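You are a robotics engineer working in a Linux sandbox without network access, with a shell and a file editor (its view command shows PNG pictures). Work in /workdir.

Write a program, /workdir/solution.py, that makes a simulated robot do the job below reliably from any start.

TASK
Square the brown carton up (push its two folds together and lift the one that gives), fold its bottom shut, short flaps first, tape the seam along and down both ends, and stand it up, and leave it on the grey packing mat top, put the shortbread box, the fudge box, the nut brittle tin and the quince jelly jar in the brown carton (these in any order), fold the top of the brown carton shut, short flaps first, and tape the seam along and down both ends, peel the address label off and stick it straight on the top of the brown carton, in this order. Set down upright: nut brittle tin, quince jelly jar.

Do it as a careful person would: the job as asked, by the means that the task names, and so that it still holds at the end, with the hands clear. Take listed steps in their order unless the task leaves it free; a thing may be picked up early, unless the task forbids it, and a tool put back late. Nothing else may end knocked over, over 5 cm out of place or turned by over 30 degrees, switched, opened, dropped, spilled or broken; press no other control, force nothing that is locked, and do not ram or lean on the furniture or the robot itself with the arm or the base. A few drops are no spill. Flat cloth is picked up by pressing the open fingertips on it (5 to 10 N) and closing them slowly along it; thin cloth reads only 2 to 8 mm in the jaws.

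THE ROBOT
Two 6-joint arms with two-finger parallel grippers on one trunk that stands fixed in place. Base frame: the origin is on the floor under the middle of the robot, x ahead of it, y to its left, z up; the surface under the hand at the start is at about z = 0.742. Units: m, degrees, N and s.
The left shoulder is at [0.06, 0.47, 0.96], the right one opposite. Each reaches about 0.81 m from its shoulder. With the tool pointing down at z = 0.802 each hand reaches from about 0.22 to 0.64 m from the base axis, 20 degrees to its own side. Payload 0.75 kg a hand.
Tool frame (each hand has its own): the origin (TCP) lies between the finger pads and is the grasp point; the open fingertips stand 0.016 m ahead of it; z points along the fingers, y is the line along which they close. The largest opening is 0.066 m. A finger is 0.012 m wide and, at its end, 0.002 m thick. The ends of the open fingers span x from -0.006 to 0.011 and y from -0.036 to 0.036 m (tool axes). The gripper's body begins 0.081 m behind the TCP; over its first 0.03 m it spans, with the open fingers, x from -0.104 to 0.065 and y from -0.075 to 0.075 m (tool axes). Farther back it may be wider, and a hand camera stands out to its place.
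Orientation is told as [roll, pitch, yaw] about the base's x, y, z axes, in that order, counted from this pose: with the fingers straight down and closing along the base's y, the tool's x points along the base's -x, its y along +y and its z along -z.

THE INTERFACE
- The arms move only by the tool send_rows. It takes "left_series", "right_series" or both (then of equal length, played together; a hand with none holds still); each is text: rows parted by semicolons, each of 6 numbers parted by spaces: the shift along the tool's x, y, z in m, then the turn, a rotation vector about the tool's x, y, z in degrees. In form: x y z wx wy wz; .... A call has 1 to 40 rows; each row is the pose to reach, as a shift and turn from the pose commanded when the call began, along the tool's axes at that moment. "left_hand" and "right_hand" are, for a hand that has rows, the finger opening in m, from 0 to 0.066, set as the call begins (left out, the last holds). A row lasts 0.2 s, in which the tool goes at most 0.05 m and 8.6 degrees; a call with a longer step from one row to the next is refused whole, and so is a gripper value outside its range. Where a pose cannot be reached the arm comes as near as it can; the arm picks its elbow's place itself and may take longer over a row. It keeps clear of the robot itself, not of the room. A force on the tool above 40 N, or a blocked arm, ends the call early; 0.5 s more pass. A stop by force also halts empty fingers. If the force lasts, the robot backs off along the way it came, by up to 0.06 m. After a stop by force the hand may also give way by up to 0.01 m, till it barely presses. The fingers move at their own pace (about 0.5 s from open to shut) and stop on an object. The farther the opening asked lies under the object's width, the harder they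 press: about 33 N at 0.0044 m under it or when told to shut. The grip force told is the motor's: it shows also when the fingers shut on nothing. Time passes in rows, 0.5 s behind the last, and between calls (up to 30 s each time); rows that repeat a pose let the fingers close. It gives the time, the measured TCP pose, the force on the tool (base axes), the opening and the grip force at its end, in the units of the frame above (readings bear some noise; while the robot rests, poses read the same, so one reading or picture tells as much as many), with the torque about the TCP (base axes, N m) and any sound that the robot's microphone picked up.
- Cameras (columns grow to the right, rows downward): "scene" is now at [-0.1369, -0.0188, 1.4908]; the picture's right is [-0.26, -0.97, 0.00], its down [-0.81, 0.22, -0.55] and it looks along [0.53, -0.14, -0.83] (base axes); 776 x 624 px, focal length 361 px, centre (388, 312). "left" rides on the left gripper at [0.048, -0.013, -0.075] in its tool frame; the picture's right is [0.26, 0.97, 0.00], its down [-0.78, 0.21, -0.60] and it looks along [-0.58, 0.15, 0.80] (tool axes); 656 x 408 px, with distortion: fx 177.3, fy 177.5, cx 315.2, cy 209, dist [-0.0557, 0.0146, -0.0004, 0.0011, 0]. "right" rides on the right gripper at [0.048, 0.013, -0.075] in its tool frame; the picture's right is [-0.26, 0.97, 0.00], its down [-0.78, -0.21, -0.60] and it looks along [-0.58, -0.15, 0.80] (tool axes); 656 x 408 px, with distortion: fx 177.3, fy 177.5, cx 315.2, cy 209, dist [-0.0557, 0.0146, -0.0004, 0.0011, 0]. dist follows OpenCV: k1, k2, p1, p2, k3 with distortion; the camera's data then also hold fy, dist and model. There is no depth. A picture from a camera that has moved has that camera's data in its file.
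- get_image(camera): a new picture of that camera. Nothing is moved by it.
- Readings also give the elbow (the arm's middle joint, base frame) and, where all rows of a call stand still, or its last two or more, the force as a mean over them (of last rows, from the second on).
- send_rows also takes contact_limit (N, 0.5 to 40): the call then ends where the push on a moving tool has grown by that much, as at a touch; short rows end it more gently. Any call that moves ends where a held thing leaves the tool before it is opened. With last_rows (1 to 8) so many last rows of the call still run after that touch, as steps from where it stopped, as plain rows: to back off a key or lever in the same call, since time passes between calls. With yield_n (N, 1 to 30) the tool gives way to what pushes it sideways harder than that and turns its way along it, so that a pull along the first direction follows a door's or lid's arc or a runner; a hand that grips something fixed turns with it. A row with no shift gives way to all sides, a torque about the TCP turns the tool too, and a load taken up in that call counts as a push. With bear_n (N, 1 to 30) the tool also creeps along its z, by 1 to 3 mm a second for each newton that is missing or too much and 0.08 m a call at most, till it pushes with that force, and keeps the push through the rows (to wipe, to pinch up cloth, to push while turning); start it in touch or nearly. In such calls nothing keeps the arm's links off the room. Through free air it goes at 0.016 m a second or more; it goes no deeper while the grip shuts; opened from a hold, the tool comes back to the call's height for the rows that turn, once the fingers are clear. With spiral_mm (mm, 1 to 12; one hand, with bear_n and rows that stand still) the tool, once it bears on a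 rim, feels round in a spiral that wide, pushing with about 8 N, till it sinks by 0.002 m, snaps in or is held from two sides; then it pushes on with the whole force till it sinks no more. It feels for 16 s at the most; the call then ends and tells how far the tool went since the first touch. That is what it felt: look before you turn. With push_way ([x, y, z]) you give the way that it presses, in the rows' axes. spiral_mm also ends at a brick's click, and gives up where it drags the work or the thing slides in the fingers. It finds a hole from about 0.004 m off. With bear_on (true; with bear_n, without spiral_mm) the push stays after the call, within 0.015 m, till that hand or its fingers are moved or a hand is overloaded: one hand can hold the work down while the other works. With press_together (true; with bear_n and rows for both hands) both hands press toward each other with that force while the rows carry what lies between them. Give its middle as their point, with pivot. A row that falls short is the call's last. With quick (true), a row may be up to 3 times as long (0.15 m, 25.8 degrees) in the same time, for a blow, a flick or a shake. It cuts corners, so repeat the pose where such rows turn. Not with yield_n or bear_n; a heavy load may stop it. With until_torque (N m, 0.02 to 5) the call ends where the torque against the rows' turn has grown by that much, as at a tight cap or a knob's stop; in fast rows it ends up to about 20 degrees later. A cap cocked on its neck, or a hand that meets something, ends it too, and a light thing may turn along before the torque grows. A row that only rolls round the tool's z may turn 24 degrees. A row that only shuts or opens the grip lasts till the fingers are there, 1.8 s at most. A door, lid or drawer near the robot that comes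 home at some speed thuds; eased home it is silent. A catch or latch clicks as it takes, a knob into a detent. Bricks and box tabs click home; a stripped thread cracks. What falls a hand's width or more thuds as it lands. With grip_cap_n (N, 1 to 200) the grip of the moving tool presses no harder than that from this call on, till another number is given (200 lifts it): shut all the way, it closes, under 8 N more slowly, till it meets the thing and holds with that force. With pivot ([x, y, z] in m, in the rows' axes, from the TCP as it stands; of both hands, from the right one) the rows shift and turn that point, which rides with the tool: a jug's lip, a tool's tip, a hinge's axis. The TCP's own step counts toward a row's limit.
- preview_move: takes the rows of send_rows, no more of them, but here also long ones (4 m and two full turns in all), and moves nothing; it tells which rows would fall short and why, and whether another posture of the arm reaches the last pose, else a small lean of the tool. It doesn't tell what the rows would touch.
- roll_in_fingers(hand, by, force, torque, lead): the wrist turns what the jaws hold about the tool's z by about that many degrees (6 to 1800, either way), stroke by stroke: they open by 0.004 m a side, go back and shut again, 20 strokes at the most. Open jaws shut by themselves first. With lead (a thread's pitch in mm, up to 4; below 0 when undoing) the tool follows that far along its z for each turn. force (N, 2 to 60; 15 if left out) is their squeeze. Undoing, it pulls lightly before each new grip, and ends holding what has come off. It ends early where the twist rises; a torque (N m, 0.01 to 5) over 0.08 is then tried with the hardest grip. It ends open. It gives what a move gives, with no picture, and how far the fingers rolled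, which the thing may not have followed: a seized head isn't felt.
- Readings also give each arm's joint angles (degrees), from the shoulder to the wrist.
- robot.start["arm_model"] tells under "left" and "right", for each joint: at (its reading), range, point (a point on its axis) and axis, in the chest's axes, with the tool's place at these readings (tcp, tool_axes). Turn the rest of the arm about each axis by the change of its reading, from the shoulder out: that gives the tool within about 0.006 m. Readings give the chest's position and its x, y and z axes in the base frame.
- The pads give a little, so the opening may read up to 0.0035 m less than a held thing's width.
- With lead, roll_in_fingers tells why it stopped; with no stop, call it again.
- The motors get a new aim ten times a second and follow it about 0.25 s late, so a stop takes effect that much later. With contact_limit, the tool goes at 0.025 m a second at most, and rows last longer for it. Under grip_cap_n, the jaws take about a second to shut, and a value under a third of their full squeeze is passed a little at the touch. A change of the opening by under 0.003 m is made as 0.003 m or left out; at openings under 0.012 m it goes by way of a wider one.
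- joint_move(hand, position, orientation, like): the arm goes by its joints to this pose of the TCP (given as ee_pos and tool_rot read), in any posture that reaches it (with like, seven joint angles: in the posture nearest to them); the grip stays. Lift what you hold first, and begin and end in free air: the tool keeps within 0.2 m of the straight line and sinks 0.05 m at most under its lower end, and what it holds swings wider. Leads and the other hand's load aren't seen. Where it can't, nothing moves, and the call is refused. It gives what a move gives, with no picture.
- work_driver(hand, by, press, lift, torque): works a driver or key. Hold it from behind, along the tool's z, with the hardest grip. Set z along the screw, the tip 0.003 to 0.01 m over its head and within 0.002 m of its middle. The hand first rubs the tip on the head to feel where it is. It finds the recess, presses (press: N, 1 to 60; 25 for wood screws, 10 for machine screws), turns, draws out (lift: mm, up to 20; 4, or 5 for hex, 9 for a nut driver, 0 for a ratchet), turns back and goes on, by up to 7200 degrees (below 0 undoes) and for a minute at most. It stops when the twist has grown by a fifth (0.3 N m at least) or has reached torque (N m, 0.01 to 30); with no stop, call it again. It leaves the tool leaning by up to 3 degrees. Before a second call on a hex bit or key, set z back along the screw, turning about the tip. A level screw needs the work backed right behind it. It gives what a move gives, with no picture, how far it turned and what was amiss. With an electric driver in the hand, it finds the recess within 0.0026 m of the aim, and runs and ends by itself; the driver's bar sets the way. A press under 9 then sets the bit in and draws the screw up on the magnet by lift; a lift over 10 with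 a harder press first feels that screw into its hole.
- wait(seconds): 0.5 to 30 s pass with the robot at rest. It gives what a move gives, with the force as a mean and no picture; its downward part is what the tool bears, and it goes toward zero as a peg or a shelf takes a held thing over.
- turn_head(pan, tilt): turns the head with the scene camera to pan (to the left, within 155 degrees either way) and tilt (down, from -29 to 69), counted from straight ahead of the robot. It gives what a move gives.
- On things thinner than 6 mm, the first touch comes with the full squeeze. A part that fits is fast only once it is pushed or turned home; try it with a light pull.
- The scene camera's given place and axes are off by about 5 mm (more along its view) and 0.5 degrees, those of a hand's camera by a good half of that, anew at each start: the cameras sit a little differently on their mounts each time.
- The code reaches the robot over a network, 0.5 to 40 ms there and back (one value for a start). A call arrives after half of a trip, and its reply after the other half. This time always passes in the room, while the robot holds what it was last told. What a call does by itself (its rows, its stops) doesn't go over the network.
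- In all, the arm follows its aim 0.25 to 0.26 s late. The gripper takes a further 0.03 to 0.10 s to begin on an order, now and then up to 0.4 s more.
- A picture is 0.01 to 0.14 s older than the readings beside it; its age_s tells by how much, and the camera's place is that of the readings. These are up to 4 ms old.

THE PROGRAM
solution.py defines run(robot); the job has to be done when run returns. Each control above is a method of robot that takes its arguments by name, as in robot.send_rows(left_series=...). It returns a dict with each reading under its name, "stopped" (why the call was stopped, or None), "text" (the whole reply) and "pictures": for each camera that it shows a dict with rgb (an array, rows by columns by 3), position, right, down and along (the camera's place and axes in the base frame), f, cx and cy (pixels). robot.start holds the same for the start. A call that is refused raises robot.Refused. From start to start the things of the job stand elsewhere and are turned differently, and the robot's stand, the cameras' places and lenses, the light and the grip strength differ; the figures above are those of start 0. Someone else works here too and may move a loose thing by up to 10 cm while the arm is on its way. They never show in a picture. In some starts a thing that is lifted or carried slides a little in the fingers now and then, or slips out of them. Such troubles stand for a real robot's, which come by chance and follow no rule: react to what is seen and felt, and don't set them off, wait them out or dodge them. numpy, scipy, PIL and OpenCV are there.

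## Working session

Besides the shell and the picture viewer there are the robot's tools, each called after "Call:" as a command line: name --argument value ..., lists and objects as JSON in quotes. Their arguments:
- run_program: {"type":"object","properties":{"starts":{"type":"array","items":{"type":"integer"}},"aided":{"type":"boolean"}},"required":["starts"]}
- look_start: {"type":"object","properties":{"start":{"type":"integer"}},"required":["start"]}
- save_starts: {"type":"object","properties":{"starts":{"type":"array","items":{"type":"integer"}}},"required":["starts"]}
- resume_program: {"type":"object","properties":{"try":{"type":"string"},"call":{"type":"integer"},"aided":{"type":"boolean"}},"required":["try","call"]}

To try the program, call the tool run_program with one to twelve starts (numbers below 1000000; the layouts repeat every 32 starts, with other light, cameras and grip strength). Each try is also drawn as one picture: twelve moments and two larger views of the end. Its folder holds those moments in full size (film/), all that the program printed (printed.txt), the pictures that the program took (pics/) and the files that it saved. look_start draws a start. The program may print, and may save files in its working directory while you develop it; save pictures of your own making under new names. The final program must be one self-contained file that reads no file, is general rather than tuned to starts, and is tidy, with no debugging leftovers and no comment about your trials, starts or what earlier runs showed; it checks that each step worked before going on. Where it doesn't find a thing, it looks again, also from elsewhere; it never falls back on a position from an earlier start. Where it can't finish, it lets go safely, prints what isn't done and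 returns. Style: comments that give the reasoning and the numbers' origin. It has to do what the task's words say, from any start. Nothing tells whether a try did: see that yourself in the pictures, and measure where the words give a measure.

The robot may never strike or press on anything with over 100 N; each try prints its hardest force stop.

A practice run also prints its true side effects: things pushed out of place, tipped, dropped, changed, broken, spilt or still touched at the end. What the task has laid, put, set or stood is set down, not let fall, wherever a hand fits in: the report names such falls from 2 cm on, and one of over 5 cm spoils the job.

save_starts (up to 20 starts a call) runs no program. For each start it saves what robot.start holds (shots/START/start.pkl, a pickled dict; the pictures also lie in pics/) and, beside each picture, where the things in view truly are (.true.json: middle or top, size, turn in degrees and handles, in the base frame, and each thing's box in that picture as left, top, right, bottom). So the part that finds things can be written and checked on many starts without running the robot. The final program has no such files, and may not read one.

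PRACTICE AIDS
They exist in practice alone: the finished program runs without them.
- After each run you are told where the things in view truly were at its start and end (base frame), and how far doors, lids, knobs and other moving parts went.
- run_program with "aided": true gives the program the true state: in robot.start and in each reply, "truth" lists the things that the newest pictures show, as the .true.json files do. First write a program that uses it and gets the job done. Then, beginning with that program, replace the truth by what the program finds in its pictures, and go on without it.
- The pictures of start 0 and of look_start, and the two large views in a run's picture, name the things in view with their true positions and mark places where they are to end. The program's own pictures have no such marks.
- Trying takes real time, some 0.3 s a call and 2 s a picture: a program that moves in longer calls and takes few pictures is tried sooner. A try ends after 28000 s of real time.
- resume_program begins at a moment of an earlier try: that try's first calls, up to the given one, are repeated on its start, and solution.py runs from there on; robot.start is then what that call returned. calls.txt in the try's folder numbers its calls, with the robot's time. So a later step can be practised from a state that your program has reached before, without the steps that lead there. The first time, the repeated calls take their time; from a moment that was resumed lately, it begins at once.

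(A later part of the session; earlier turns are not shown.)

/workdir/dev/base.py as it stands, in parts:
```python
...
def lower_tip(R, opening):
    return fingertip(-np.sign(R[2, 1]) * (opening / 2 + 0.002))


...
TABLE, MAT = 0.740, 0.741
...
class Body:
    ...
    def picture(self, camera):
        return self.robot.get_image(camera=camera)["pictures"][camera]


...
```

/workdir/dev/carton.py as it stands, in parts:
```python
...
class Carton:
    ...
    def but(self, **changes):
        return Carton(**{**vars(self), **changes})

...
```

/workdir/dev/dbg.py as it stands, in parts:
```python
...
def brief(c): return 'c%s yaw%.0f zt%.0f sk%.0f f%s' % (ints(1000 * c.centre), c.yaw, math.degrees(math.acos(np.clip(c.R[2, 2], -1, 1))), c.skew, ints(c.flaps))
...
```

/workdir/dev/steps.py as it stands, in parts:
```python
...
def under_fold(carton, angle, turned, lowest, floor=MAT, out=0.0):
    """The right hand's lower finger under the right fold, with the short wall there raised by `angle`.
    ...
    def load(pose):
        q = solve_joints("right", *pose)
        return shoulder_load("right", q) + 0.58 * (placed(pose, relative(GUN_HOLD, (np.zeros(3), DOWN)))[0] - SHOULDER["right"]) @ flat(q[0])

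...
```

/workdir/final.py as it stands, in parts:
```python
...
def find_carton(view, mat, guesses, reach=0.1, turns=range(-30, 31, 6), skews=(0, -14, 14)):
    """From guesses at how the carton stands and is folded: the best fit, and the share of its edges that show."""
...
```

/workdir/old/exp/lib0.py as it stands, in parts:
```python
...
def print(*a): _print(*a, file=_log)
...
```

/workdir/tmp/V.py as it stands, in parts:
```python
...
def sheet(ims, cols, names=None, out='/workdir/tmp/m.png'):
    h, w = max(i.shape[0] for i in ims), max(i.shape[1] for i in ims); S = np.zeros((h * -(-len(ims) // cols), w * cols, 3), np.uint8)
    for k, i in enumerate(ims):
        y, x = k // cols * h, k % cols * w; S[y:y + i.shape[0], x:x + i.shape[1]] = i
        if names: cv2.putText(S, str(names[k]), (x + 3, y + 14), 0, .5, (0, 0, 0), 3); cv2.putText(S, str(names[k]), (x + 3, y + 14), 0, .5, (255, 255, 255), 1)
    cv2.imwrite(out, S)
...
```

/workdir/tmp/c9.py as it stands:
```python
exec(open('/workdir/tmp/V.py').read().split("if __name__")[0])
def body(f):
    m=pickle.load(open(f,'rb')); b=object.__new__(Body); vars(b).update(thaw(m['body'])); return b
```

View /workdir/tmp/m1.png

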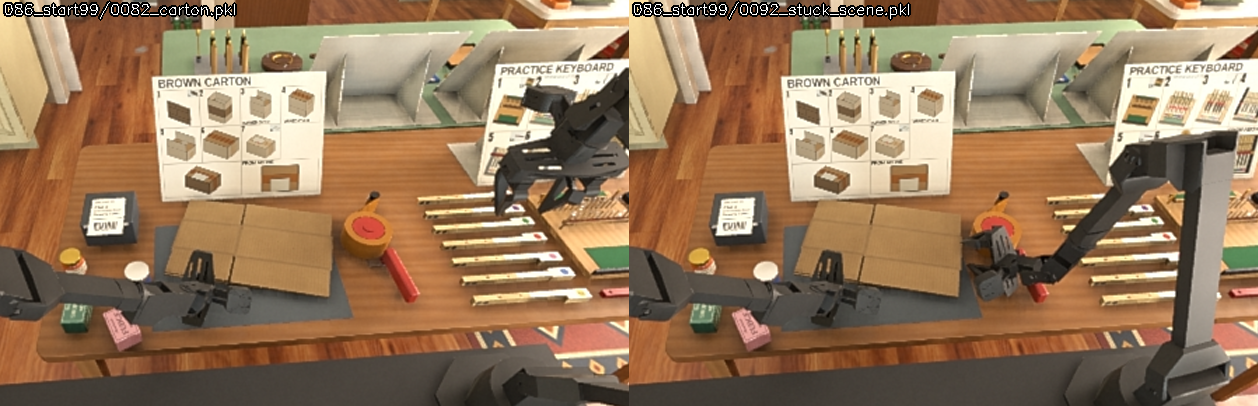

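```bash
cd /workdir && cat > tmp/j2.py <<'E'
exec(open('/workdir/tmp/c9.py').read())
view,d=load('/workdir/runs/086_start99/views/0082_carton.pkl'); c=d['data'][1]
for out in (0.03,0):
    p,R=under_fold(c,0,55,58,MAT,out); print(p+R@lower_tip(R,0.06)-(*d['mat'][:2],0))
view,d=load('/workdir/runs/086_start126/views/0403_carton.pkl'); g,c,s,t=d['data']; print([brief(x) for x in g])
t=t.but(flaps=np.r_[-57,-56,-54,-57,90,90,90,90.])
for gs in (g[:1],g[1:]): r=find_carton(view,d['mat'],gs); print(brief(r[0]),r[1])
sheet([picture(view,(330,230,500,390),4),picture(view,(330,230,500,390),4,[c,t])],2)
E
python3 tmp/j2.py; sed -n '/    def send/,/    def opening/p' dev/base.py; grep -h "TAPE\|STUCK\|MARK" runs/086_start102/log.txt runs/086_start107/log.txt | cut -c1-120
```

```text
[-0.0155 -0.2155  0.7425]
[-0.0075 -0.1866  0.7425]
['c[442 -132 794] yaw156 zt0 sk92 f[-54 -55 -54 -54 90 90 90 90]', 'c[442 -132 794] yaw156 zt0 sk92 f[4 -55 -5 -54 90 90 90 90]']
c[441 -136 794] yaw156 zt0 sk92 f[-55 -55 -49 -54 90 90 90 90] 0.3439195573279252
c[441 -136 794] yaw156 zt0 sk93 f[17 -55 -49 -54 90 90 90 90] 0.31912186775938967
    def send(self, goals, jaws, options, stumbles=3):
        """Play equally long lists of goals; False if a touch that was asked for ended them."""
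        rows, source = {hand: [] for hand in goals}, []
        last = {hand: self.arm[hand].command for hand in goals}
        for index, poses in enumerate(zip(*goals.values())):
            new = {hand: self.arm[hand].row(*pose) for hand, pose in zip(goals, poses)}
            parts = max(steps_between(last[hand], new[hand], 0.048, 8.3) for hand in goals)
            for hand in goals:
                rows[hand] += between(last[hand], new[hand], parts)
            source += [index] * parts
            last = new
        for first in range(0, len(source), 40):
            call = {hand + "_hand": float(width) for hand, width in jaws.items()}
            for hand in goals:
                p0, R0 = self.arm[hand].command
                chunk = rows[hand][first:first + 40]
                call[hand + "_series"] = ";".join(
                    " ".join("%.6f" % v for v in (*(R0.T @ (p - p0)), *turn_between(R0, R))) for p, R in chunk)
                self.arm[hand].command = chunk[-1]
            self.now = self.robot.send_rows(**call, **options)
            # A row that falls a little short, or a thing that only brushed both fingers, is no reason to give up.
            stumble = re.search(r"out of reach.*?row (\d+)", self.now["text"])
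            if not self.holding and "left the tool" in (self.now["stopped"] or ""):
                stumble = re.search(r"row (\d+)", self.now["stopped"])
            if stumble or self.now["stopped"]:
                self.take_over(goals)
                if not stumble:
                    if "contact_limit" in options and "left the tool" not in self.now["stopped"]:
                        return False
                    raise Stuck(self.now["stopped"])
                if not stumbles:
                    raise Stuck("a move keeps falling short")
                reached = source[min(first + int(stumble[1]), len(source) - 1)]
                return self.send({hand: goals[hand][reached:] for hand in goals}, jaws, options, stumbles - 1)
        return True

    def move_both(self, waypoints, jaws=None, step=0.035, swing=6.5, **options):
        """Straight lines through waypoints ({hand: pose}), the hands in step with each other."""
        jaws = jaws or {}
        at = {hand: self.goal(hand) for hand in HANDS if hand in jaws or any(hand in w for w in waypoints)}
        goals = {hand: [] for hand in at}
        for waypoint in waypoints:
            to = {}
            for hand, (p0, R0) in at.items():
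                p, R = waypoint.get(hand, (None, None))[:2]
                to[hand] = (p0 if p is None else np.asarray(p, float), R0 if R is None else R)
            pushes = {hand: (waypoint[hand][2:] or (NO_PUSH,))[0] if hand in waypoint else self.arm[hand].push for hand in at}
            parts = max(max(steps_between(at[hand], to[hand], step, swing),
                            math.ceil(np.linalg.norm(pushes[hand][0] - self.arm[hand].push[0]) / 2)) for hand in at)
            for hand in at:
                ramp = np.linspace(self.arm[hand].push, pushes[hand], parts + 1)[1:]
                goals[hand] += [(*pose, push) for pose, push in zip(between(at[hand], to[hand], parts), ramp)]
                self.arm[hand].push = pushes[hand]
            at = to
        return self.send(goals, jaws, options)

    def move(self, hand, *poses, jaws=None, **options):
        return self.move_both([{hand: pose} for pose in poses], None if jaws is None else {hand: jaws}, **options)

    def shift(self, hand, by, **options):
        return self.move(hand, (self.goal(hand)[0] + by, None), **options)

    def grip(self, hand, width, **options):
        return self.move(hand, (None, None), (None, None), jaws=width, **options)

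    def settle(self, *hands, within=0.0015):
        """In free air: trim away the last millimetres between reading and goal."""
        for _ in range(3):
            off = [hand for hand in hands if np.linalg.norm(self.lag(hand)) > within]
            if not off:
                return
            for hand in off:
                self.arm[hand].trim = np.clip(self.arm[hand].trim - 0.8 * self.lag(hand), -0.022, 0.022)
            self.move_both([{hand: (None, None) for hand in off}])

    def jump(self, hand, p, R, like=None):
        """Go by the joints. This also makes the robot's command exactly known again."""
        arm = self.arm[hand]
        q = arm.joints_for(p, R, arm.q if like is None else like)
        if joint_margin(q) < -12 or overreach(hand, p, R) > 0.02:
            raise Stuck("the %s hand cannot reach %s %s" % (hand, np.round(p, 3), q.round()))
        solids = [table, other_hand(*[self.goal(other) for other in HANDS if other != hand])]
        solids += [*self.around(), self.carton] if self.carton else []
        shape = np.vstack([fingers(self.opening(hand)), GRIPPER, 0.06 * np.vstack([np.eye(3), -np.eye(3)]) - WRIST_TO_TCP * EZ])

        def sweep(way):
            return [arm.truly(links(hand, at)[2:], at) for a, b in zip([arm.q] + way, way) for at in np.linspace(a, b, 25)]

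        def shortfall(way):
            """A way should leave 30 mm of room; near its ends it may be as tight as they are."""
            points = np.array([p + shape @ R.T for p, R in sweep(way)])
            room = np.min([solid(points.reshape(-1, 3)).reshape(points.shape[:2]).min(axis=1) for solid in solids], axis=0)
            ends = [room[end] + np.linalg.norm(points[:, 0] - points[end, 0], axis=1) / 5 for end in (0, -1)]
            return (np.minimum(np.minimum(*ends) - 0.006, 0.03) - room).clip(0).max()

        # Where the direct way sweeps close to something, or is refused, go by way of postures with the wrist raised.
        ways = [[q]] + [[np.maximum(at - vec(0, back, back / 3, 0, 0, 0), JOINT_LOW) for at in stops] + [q]
                        for stops in ([(arm.q + q) / 2], [arm.q, q]) for back in (10, 25, 40)]
        ways.sort(key=shortfall)
        note('jump', hand, len(ways[0]), shortfall([q]), shortfall(ways[0]))
        if not any(all(self.by_joints(hand, posture) for posture in way) for way in ways[:3]):
            arm.trim = np.zeros(3)
            self.move(hand, *sweep(min(ways, key=shortfall)))
            self.take_over([hand])
            self.move(hand, (p, R))

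    def begin(self, hand, plan):
        self.jump(hand, *plan.route[0][:2], like=plan.posture)

    def by_joints(self, hand, q):
        p, R = links(hand, q)[2:]
        try:
            self.now = self.robot.joint_move(hand=hand, position=p.tolist(), orientation=to_rpy(R).tolist(),
                                             like=np.insert(q, 2, 0.0).tolist())
        except self.robot.Refused as e:
            note("refused", hand, self.arm[hand].q.round(), q.round(), str(e)[:300])
            return False
        arm = self.arm[hand]
        arm.goal, arm.command = arm.truly((p, R), q), (p, R)
        arm.q, arm.way, arm.trim, arm.push = q, np.zeros(6), np.zeros(3), NO_PUSH
        if self.now["stopped"]:
            self.take_over([hand])
            if self.holding or "left the tool" not in self.now["stopped"]:
                raise Stuck(self.now["stopped"])
        return not self.now["stopped"]

    def force(self, hand):
        return vec(*self.now[hand + "_wrist_force"])

    def press(self, hand, way, most, give=0.009):
        """Creep along `way` until the hand stays `give` behind or bears 18 N; False if nothing is met.

        Friction alone leaves a hand up to 5 mm behind and shows as up to 12 N, so less proves nothing.
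        The arm is the stiffer the nearer the hand is to its shoulder, so there the steps are shorter.
        """
        step = np.interp(np.linalg.norm((self.goal(hand)[0] - SHOULDER[hand])[:2]), (0.32, 0.5), (0.002, 0.004))
        for _ in range(math.ceil(most / step)):
            self.shift(hand, step * way)
            if -self.lag(hand) @ way > give or -self.force(hand) @ way > 18:
                return True
        return False

    def glide(self, hand, by, step=0.005):
        """Move level in short steps, trimming the height after each: good to about a millimetre."""
        parts = math.ceil(np.linalg.norm(by) / step)
        for part in range(parts):
            self.shift(hand, by / parts)
            note('glide', np.round(self.lag(hand) * 1000, 1))
            if part:
                self.arm[hand].trim = self.arm[hand].trim - 0.6 * self.lag(hand)[2] * EZ

    def wait(self, seconds):
        self.now = self.robot.wait(seconds=seconds)

    def picture(self, camera):
        return self.robot.get_image(camera=camera)["pictures"][camera]


def steps_between(a, b, step, swing):
    return max(1, math.ceil(max(np.linalg.norm(b[0] - a[0]) / step,
                                np.linalg.norm(turn_between(a[1], b[1])) / swing)))


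def between(a, b, parts):
    w = turn_between(a[1], b[1])
    return [(a[0] + (b[0] - a[0]) * t, a[1] @ turn(w * t)) for t in np.arange(1, parts + 1) / parts]


=== MARK 1 make room call 57 t 75 real 141
=== MARK 2 square the carton up call 58 t 76 real 142
=== MARK 3 stand it bottom up call 119 t 170 real 307
=== MARK 4 fold the bottom's short flaps call 132 t 193 real 349
=== MARK 5 shut and tape the bottom call 145 t 223 real 403
#304 TAPE scene ....###########
#308 TAPE hand ##..###########
#312 TAPE hand ##..###########
STUCK 312 shut and tape the bottom the strip of tape has a gap
#408 TAPE scene ....###########
#412 TAPE hand ##..###########
#416 TAPE hand ##..###########
STUCK 416 shut and tape the bottom the strip of tape has a gap
#519 TAPE scene ....###########
#523 TAPE hand ##..###########
#527 TAPE hand ##..###########
=== MARK 6 stand it on its bottom call 528 t 793 real 1644
=== MARK 7 open its top call 566 t 865 real 1758
=== MARK 8 pack the goods call 595 t 919 real 1845
STUCK 611 pack the goods the fudge box is not where it was
=== MARK 9 fold the top's short flaps call 748 t 1136 real 2222
=== MARK 10 shut and tape the top call 774 t 1192 real 2321
#901 TAPE scene ....###########
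#905 TAPE hand ##..###########
#909 TAPE hand ##..###########
STUCK 909 shut and tape the top the strip of tape has a gap
#1014 TAPE scene ..#.###########
#1018 TAPE hand ###.###########
#1022 TAPE hand ###.###########
=== MARK 11 stick the label on call 1023 t 1576 real 3205
=== MARK 12 tidy up call 1071 t 1646 real 3342
=== MARK 1 make room call 57 t 72 real 131
=== MARK 2 square the carton up call 58 t 73 real 132
=== MARK 3 stand it bottom up call 119 t 168 real 306
=== MARK 4 fold the bottom's short flaps call 132 t 191 real 350
=== MARK 5 shut and tape the bottom call 145 t 221 real 408
#295 TAPE scene ..#############
#299 TAPE hand ###############
=== MARK 6 stand it on its bottom call 300 t 470 real 930
=== MARK 7 open its top call 344 t 554 real 1075
=== MARK 8 pack the goods call 373 t 612 real 1180
=== MARK 9 fold the top's short flaps call 514 t 815 real 1503
=== MARK 10 shut and tape the top call 539 t 868 real 1590
STUCK 578 shut and tape the top the tape gun is not where it was
#674 TAPE scene ..#.###########
#678 TAPE hand ###.###########
#682 TAPE hand ###.###########
STUCK 682 shut and tape the top the strip of tape has a gap
#788 TAPE scene ..#.###########
#792 TAPE hand ###.###########
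#796 TAPE hand ###.###########
=== MARK 11 stick the label on call 797 t 1258 real 2478
=== MARK 12 tidy up call 856 t 1359 real 2685
=== MARK 13  call 858 t 1360 real 2689
```

View /workdir/tmp/m.png

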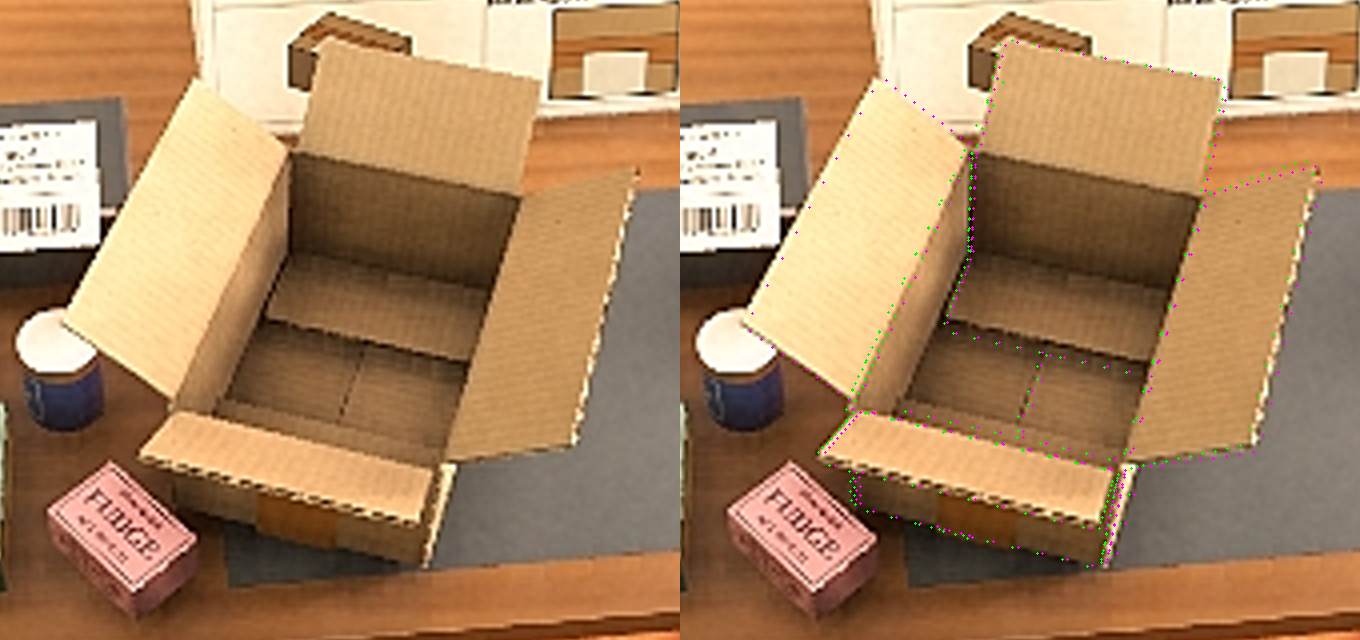

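```bash
cd /workdir && cat tmp/c7.py; sed -n '/^def tape_spots/,/^def steer_grip/p' dev/steps.py | head -70; python3 tmp/c7.py '086_start10[27]/views/*tape_hand*'
```

```text
exec(open('/workdir/tmp/V.py').read().split("if __name__")[0])
ims=[];names=[]
for p in sys.argv[1:]:
  for f in sorted(glob.glob('/workdir/runs/'+p)):
    v,d=load(f); c=d['data'][0]
    pts=[s[0] for s in tape_spots(c)[:2]]
    u=v.project(np.array(pts)).mean(0)
    im=picture(v,None,3,points=pts)
    x,y=int(u[0]*3),int(u[1]*3); im=cv2.copyMakeBorder(im,200,200,200,200,0)
    ims.append(im[y+200-140:y+200+140,x+200-170:x+200+170]); names.append(f.split('runs/')[1].replace('views/','').replace('_tape_hand.pkl',''))
sheet(ims,4,names)
def tape_spots(carton):
    """Points (with their normals) that the strip has to cover: down the far and the near wall, then along the lid."""
    top, seam = carton.lid()
    return ([(top + way * (LONG / 2 + BOARD) - depth * EZ, way) for way in (-seam, seam) for depth in (0.012, 0.029)]
            + [(top + s * seam, EZ) for s in np.linspace(-0.095, 0.095, 11)])


def peer_at(b, point, normal):
    """A hand's view of a spot on the seam, between or beyond its open fingers; None if neither gets there."""
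    seam, sprung = b.carton.lid()[1], b.carton.folded(45, 0, 2)
    width = point + np.outer((-0.04, 0, 0.04), np.cross(seam, EZ))

    def look_at_the_tape(side, rise, far, turned, tilt, roll):
        camera = point + far * (flat(heading(normal if normal[2] < 0.5 else -seam) + side) * cos(rise) + EZ * sin(rise))
        return [put(camera, aim(heading(point - SHOULDER[hand]) + turned, tilt, roll), CAMERA_AT[hand])]

    def sees(option):
        p, R = look_at_the_tape(*option)[0]
        rays = (width - p) @ R - CAMERA_AT[hand]
        at_fingers = CAMERA_AT[hand] + rays * 0.065 / np.maximum(-rays[:, :1], 0.001)
        return unit(rays[1]) @ CAMERA_ALONG[hand] > cos(35) and ((np.abs(at_fingers[:, 1]) < 0.028) | (at_fingers[:, 2] > 0.05)).all()

    for hand in HANDS[::-1]:
        options = filter(sees, product((0, 25, -25, 50, -50), (45, 55), (0.19, 0.23), (0, 45, -45, 90, -90), (10, 30, 50), range(-165, 180, 15)))
        try:
            plan = choose(hand, look_at_the_tape, options, [sprung, *b.around()], 8, 3, [sprung, *b.around()])
        except NoWay:
            continue
        b.begin(hand, plan)
        b.grip(hand, 0.066)
        view = look(b, hand)
        park(b, hand)
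        return view
    return None


def bare_spots(b):
    """Where the strip is missing. The head does not see the far wall, so a hand looks at what is left in doubt."""
    view = look(b)
    b.carton = find_carton(view, b.mat, [b.carton])[0]
    bare = without_tape(view, b.carton, tape_spots(b.carton)); note('tape', b, view, 'scene', b.carton, bare)
    for _ in range(2):
        if bare and (view := peer_at(b, *bare[0])):
            bare = without_tape(view, b.carton, bare); note('tape', b, view, 'hand', b.carton, bare)
    return bare


# ---------------------------------------------------------------- turning the carton over

def plan_steering(b, target):
    """The squared carton slides to `target` caged at two opposite corners between the open fingers."""
    carton, plans = b.carton, {}
    way = [(pose.centre, pose.R) for pose in (carton, target)]
    first = max(range(4), key=lambda i: unit(carton.corner(i) - carton.centre) @ flat(105))
    for hand, i in (("left", first), ("right", first + 2)):
        inward, diagonal = carton.yaw + 45 + 90 * i, unit(carton.centre - carton.corner(i))

        def steer_the_carton(tilt, turned):
            R = aim(inward + turned, tilt)
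            beside, on = (relative(way[0], put(carton.corner(i) + depth * flat(inward) + 0.01 * EZ, R, fingertip())) for depth in (-0.015, 0.02))
            return ([raised(placed(way[0], beside), 0.14), placed(way[0], beside), placed(way[0], on)]
                    + [pushing(placed(frame, on), 4 * frame[1] @ carton.R.T @ diagonal) for frame in way]
                    + [placed(way[1], beside), raised(placed(way[1], beside), 0.14)])
        plans[hand] = b.choose(hand, steer_the_carton, product((50, 60, 40, 70), (0, 10, -10)), [carton, target])
    return plans


def steer(b, target):
    if b.carton.is_near(target, 0.008, 3):
        return
```

View /workdir/tmp/m.png

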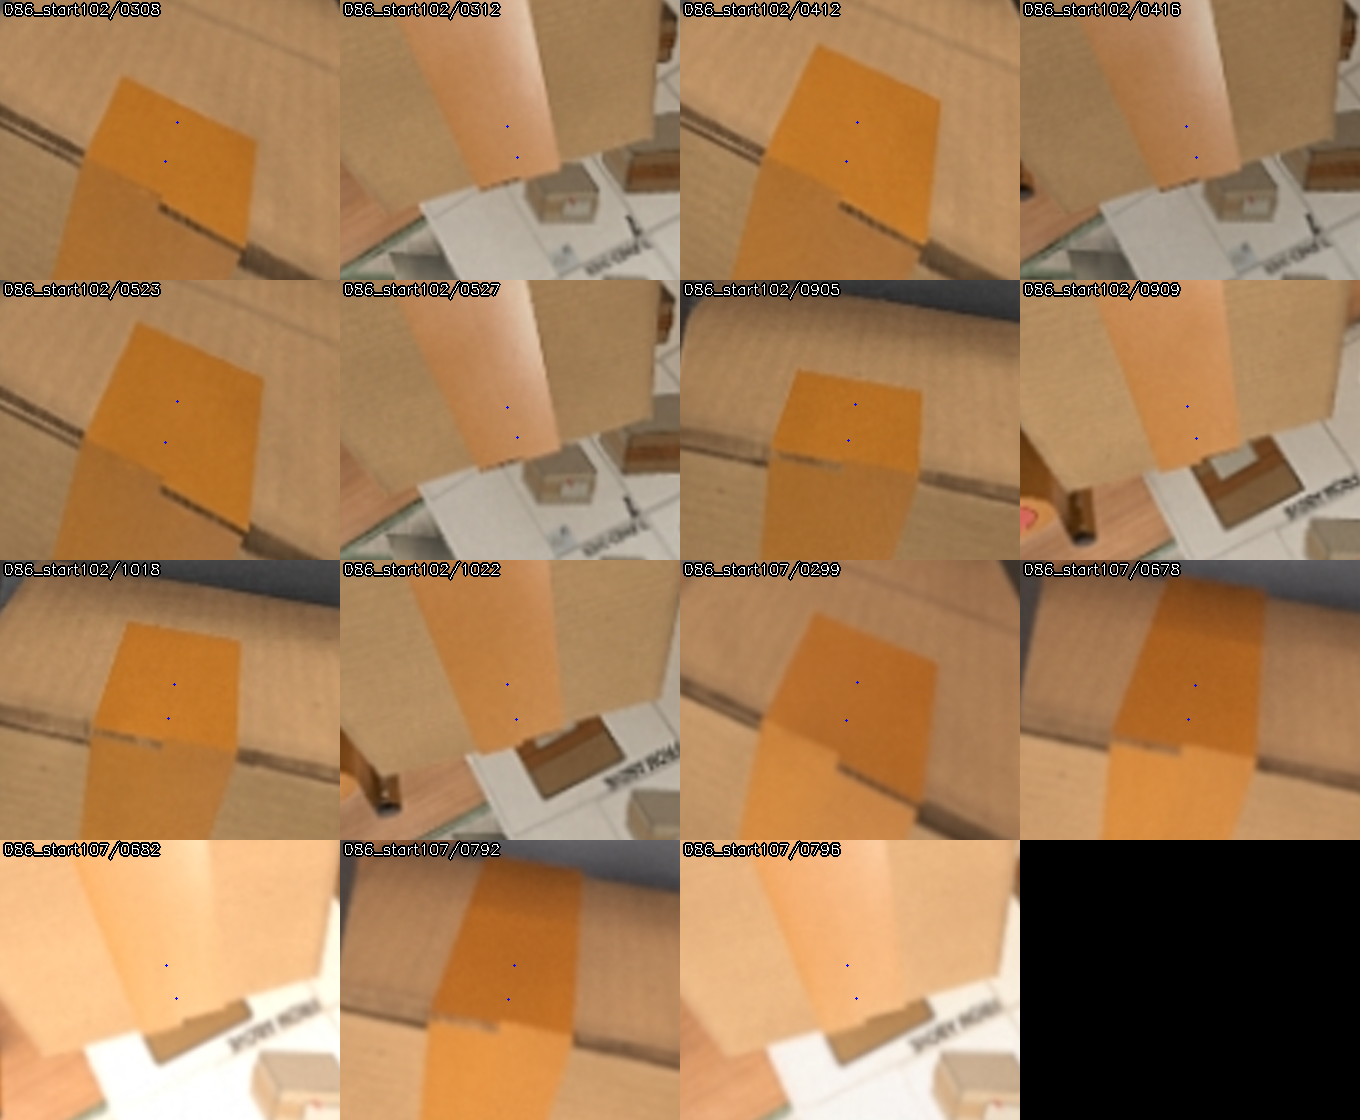

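```bash
cd /workdir && sed 's/\[:2\]\]/[2:4]]/; s/picture(v,None,3,/picture(v,None,3,/' tmp/c7.py > tmp/c7n.py && python3 tmp/c7n.py '086_start102/views/0304_tape*' '086_start102/views/0312_tape*' '086_start102/views/0416_tape*' '086_start102/views/0527_tape*' '086_start102/views/0901_tape*' '086_start102/views/0909_tape*' '086_start102/views/1022_tape*' '086_start107/views/0295_tape*' '086_start107/views/0674_tape*' '086_start107/views/0682_tape*' '086_start107/views/0788_tape*' '086_start107/views/0796_tape*'; sed -n '/^def tape_stations/,/^def tape_spots/p' dev/steps.py
```

```text
def tape_stations(last_rake, rock, drift=0.0):
    """The roller's way up the far wall, along the seam toward the robot and down the near wall, by parts.

    Each station is (along the seam, above the lid, rake, push along the seam, push upward, rock, aside). The tape
    takes from about 6 N on, and the rakes keep the roll, the blade and the hand off the carton. Before
    that force is reached the handle rocks in the jaws. So on the near wall the gun pushes nearly end on;
    on the far wall, where it cannot, the hand keeps rocking it further, by `rock` degrees in all.
    That lets the roller sink and swing to the left, so it is aimed higher and by `drift` to the right.
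    The long flaps end 6 mm short of the far edge: the roller comes down beyond that step, and hops once to be sure.
    """
    edge, r = LONG / 2 + BOARD, ROLLER_RADIUS
    wall, peak = edge + r, 0.0007 * rock - 0.008
    return {
        "approach": [(-wall - 0.04, 0.05, 105, 0, 0), (-wall - 0.012, -0.04, 112, 0, 0)],
        "far wall": [(-wall, -0.04, 112, 4, 1, 0, 0.3 * drift), (-wall, -0.04, 114, 7, 2, 0.45 * rock - 4, 0.6 * drift),
                     (-wall, peak, 114, 7, 2, rock - 4, drift), (-wall, peak - 0.002, 112, 4, 0, 0, drift)],
        "corner": [(-wall - 0.004, 0.004, 112, 0, 0), (-edge - 0.006, r + 0.008, 105, 0, 0), (-0.1, r + 0.007, 62, 0, 0)],
        "landing": [(-0.1, r, 62, 0.5, -6), (-0.1, r, 62, 1, -10)],
        "hop": [(-0.099, r + 0.006, 62, 0, 0), (-0.087, r + 0.006, 62, 0, 0), (-0.087, r, 62, 1, -10)],
        "first half": [(s, r, 62, 1, -10) for s in (-0.058, -0.03)],
        "second half": [(s, r, np.interp(s, (-0.03, 0.1), (62, 40)), 1, -10) for s in (0, 0.03, 0.06, 0.085, edge - 0.006)],
        "near wall": [(edge, r + 0.004, 30, 0, 0), (wall + 0.008, r + 0.004, last_rake, 0, 0), (wall + 0.006, -0.004, last_rake, 0, 0), (wall, -0.004, last_rake, -4, 0)]
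        + [(wall, z, last_rake + more, -9, -1) for z, more in ((-0.004, 0), (-0.014, 0), (-0.026, 3), (-0.038, 7))],
        "away": [(wall + 0.012, -0.036, last_rake + 12, 0, 0), (edge + 0.05, 0, 45, 0, 0), (edge + 0.06, 0.07, 45, 0, 0)]}


def gun_at(carton, hold, s, z, rake, along, up, rock=0.0, aside=0.0):
    """The hand's pose for a station; `rake` is how far the handle is raised from the way of travel."""
    top, seam = carton.lid()
    force = along * seam + up * EZ
    x, y = -seam * cos(rake) - EZ * sin(rake), EZ * cos(rake) - seam * sin(rake)
    p, R = put(top + s * seam + z * EZ + aside * np.cross(EZ, seam), np.column_stack([x, y, np.cross(x, y)]), ROLLER)
    across = R @ unit(np.cross(ROLLER - GUN_GRIP, EZ))
    give = np.interp(force @ across, (-7, -4, 4, 7), (-0.014, -0.004, 0.004, 0.014))  # the first 4 degrees of rocking
    gun = placed((p + give * across + 0.0003 * force, R), put(GUN_GRIP, rz(-np.sign(give) * rock), GUN_GRIP))
    return pushing(placed(gun, hold), force, roller_in(hold))


def roller_in(hold):
    return relative(hold, (ROLLER, np.eye(3)))[0]


def see_hold(b, prior):
    """How the gun sits in the hand, if that can be seen: a gun matches by about 0.35, chance by 0.18 at most."""
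    if not 0.017 < b.opening("right") < 0.03:
        raise Stuck("the tape gun is not in the hand as it should be")
    view = look(b, "right")
    view.pose, view.free[:] = relative(b.pose("right"), view.pose), 1
    hold, match = find_hold(view, prior)
    note('hold', b, view, hold, match)
    return hold if match > 0.22 else None


def unrocked(hold):
    """The hold as it will be with nothing pushing on the gun."""
    return hold[0], hold[1] @ rz(heading(hold[1][0]))


def plan_taping(b):
    """Holding the gun out, the shoulder stalls at a load of 1.59; the gun weighs 0.58 of the gripper."""
    def tape_the_seam(last_rake):
        return [gun_at(b.carton, GUN_HOLD, *station) for part in tape_stations(last_rake, 20).values() for station in part]

    def load(pose):
        q = solve_joints("right", *pose)
        return shoulder_load("right", q) + 0.58 * (placed(pose, relative(GUN_HOLD, (np.zeros(3), DOWN)))[0] - SHOULDER["right"]) @ flat(q[0])

    plan = b.choose("right", tape_the_seam, product((12, 16, 20, 25)), [b.carton], enough=0, least=-10)
    return {"right": plan._replace(room=min(plan.room + 7 - plan.option[0] / 5, 150 * (1.52 - max(load(pose[:2]) for pose in plan.route[:8]))))}


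def tape_seam(b, helping):
    """One strip over the shut end. The left hand holds it, and goes on along `helping` once half the strip is stuck."""
    carton, plan = b.carton, plan_taping(b)["right"]
    top, seam = carton.lid()
    across = np.cross(EZ, seam)
    hold, last, aside, ahead = GUN_HOLD, None, 0.0, 0.0

    def roll(*stations, in_the_air=False):
        """Gives the roller's place. The gun shifts in the fingers with every push, so the hand's camera keeps track of it."""
        nonlocal hold, last, aside
        last, aimed_at = stations[-1], carton.but(centre=carton.centre + aside * across + ahead * seam)
        b.move("right", *[gun_at(aimed_at, hold, *station) for station in stations], step=0.005 if any(last[3:]) else 0.012, swing=4)
        if in_the_air:
            b.settle("right", within=0.002)  # the arm sags by a centimetre and more under the gun
        seen = see_hold(b, hold) or hold
        hold, roller = unrocked(seen), b.where("right", roller_in(seen)) - top; note('station', b, carton, hold, last[:5])
        aside = np.clip(aside - 0.5 * roller @ across, -0.01, 0.01)  # the soft arm drifts off the seam
        if np.linalg.norm(b.lag("right")) > 0.04 and not FAKE:
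            raise Stuck("the tape gun has caught on the carton")
        return roller

    def roll_slowly(part, **options):
        for station in parts[part]:
            roll(station, **options)

    def tear_off():
        b.shift("right", 0.12 * across)

    take_gun(b)
    # The weaker the grip, the further it has to be rocked for the same force; more still after a strip that did not take.
    rock = np.interp(b.now["right_finger_force"], (25, 33, 41), (20, 11, 8)) + 3 * carton.strips
    parts = tape_stations(*plan.option, rock, 0.0009 * rock + 0.005 * bool(b.packed))
    try:
        hold = unrocked(see_hold(b, hold) or hold)
        b.jump("right", *gun_at(carton, hold, *parts["approach"][0])[:2], like=plan.posture)
        roll_slowly("approach", in_the_air=True)
        ahead = np.clip(roll(*parts["far wall"]) @ seam - parts["far wall"][-1][0] - 0.002, 0, 0.012)  # the push may move the carton
        roll(*parts["corner"], in_the_air=True)
        roll(*parts["landing"])
        roll(*parts["hop"])
        roll_slowly("first half")
        b.move("left", helping[0], step=0.01)
        b.move("left", helping[1])
        roll_slowly("second half")
        # The light carton would slide from the push on its near wall.
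        b.move("left", *helping[2:4], jaws=0.0)
        b.move("left", *helping[4:], step=0.005); show(b, 'pressed')
        roll_slowly("near wall")
    except Stuck as trouble:
        log('TAPE', trouble)
        if last and b.opening("right") > 0.015:
            b.move("right", gun_at(carton, GUN_HOLD, 1.2 * last[0], 0.09, np.clip(last[2], 45, 105), 0, 0), step=0.02)
            tear_off()
        raise
    b.move("right", *[gun_at(carton, hold, s + ahead, *rest) for s, *rest in parts["away"]])
    tear_off(); show(b, 'torn')
    b.move("left", helping[3], helping[2])
    lay_gun(b)
    park(b, "left")


def tape_spots(carton):
```

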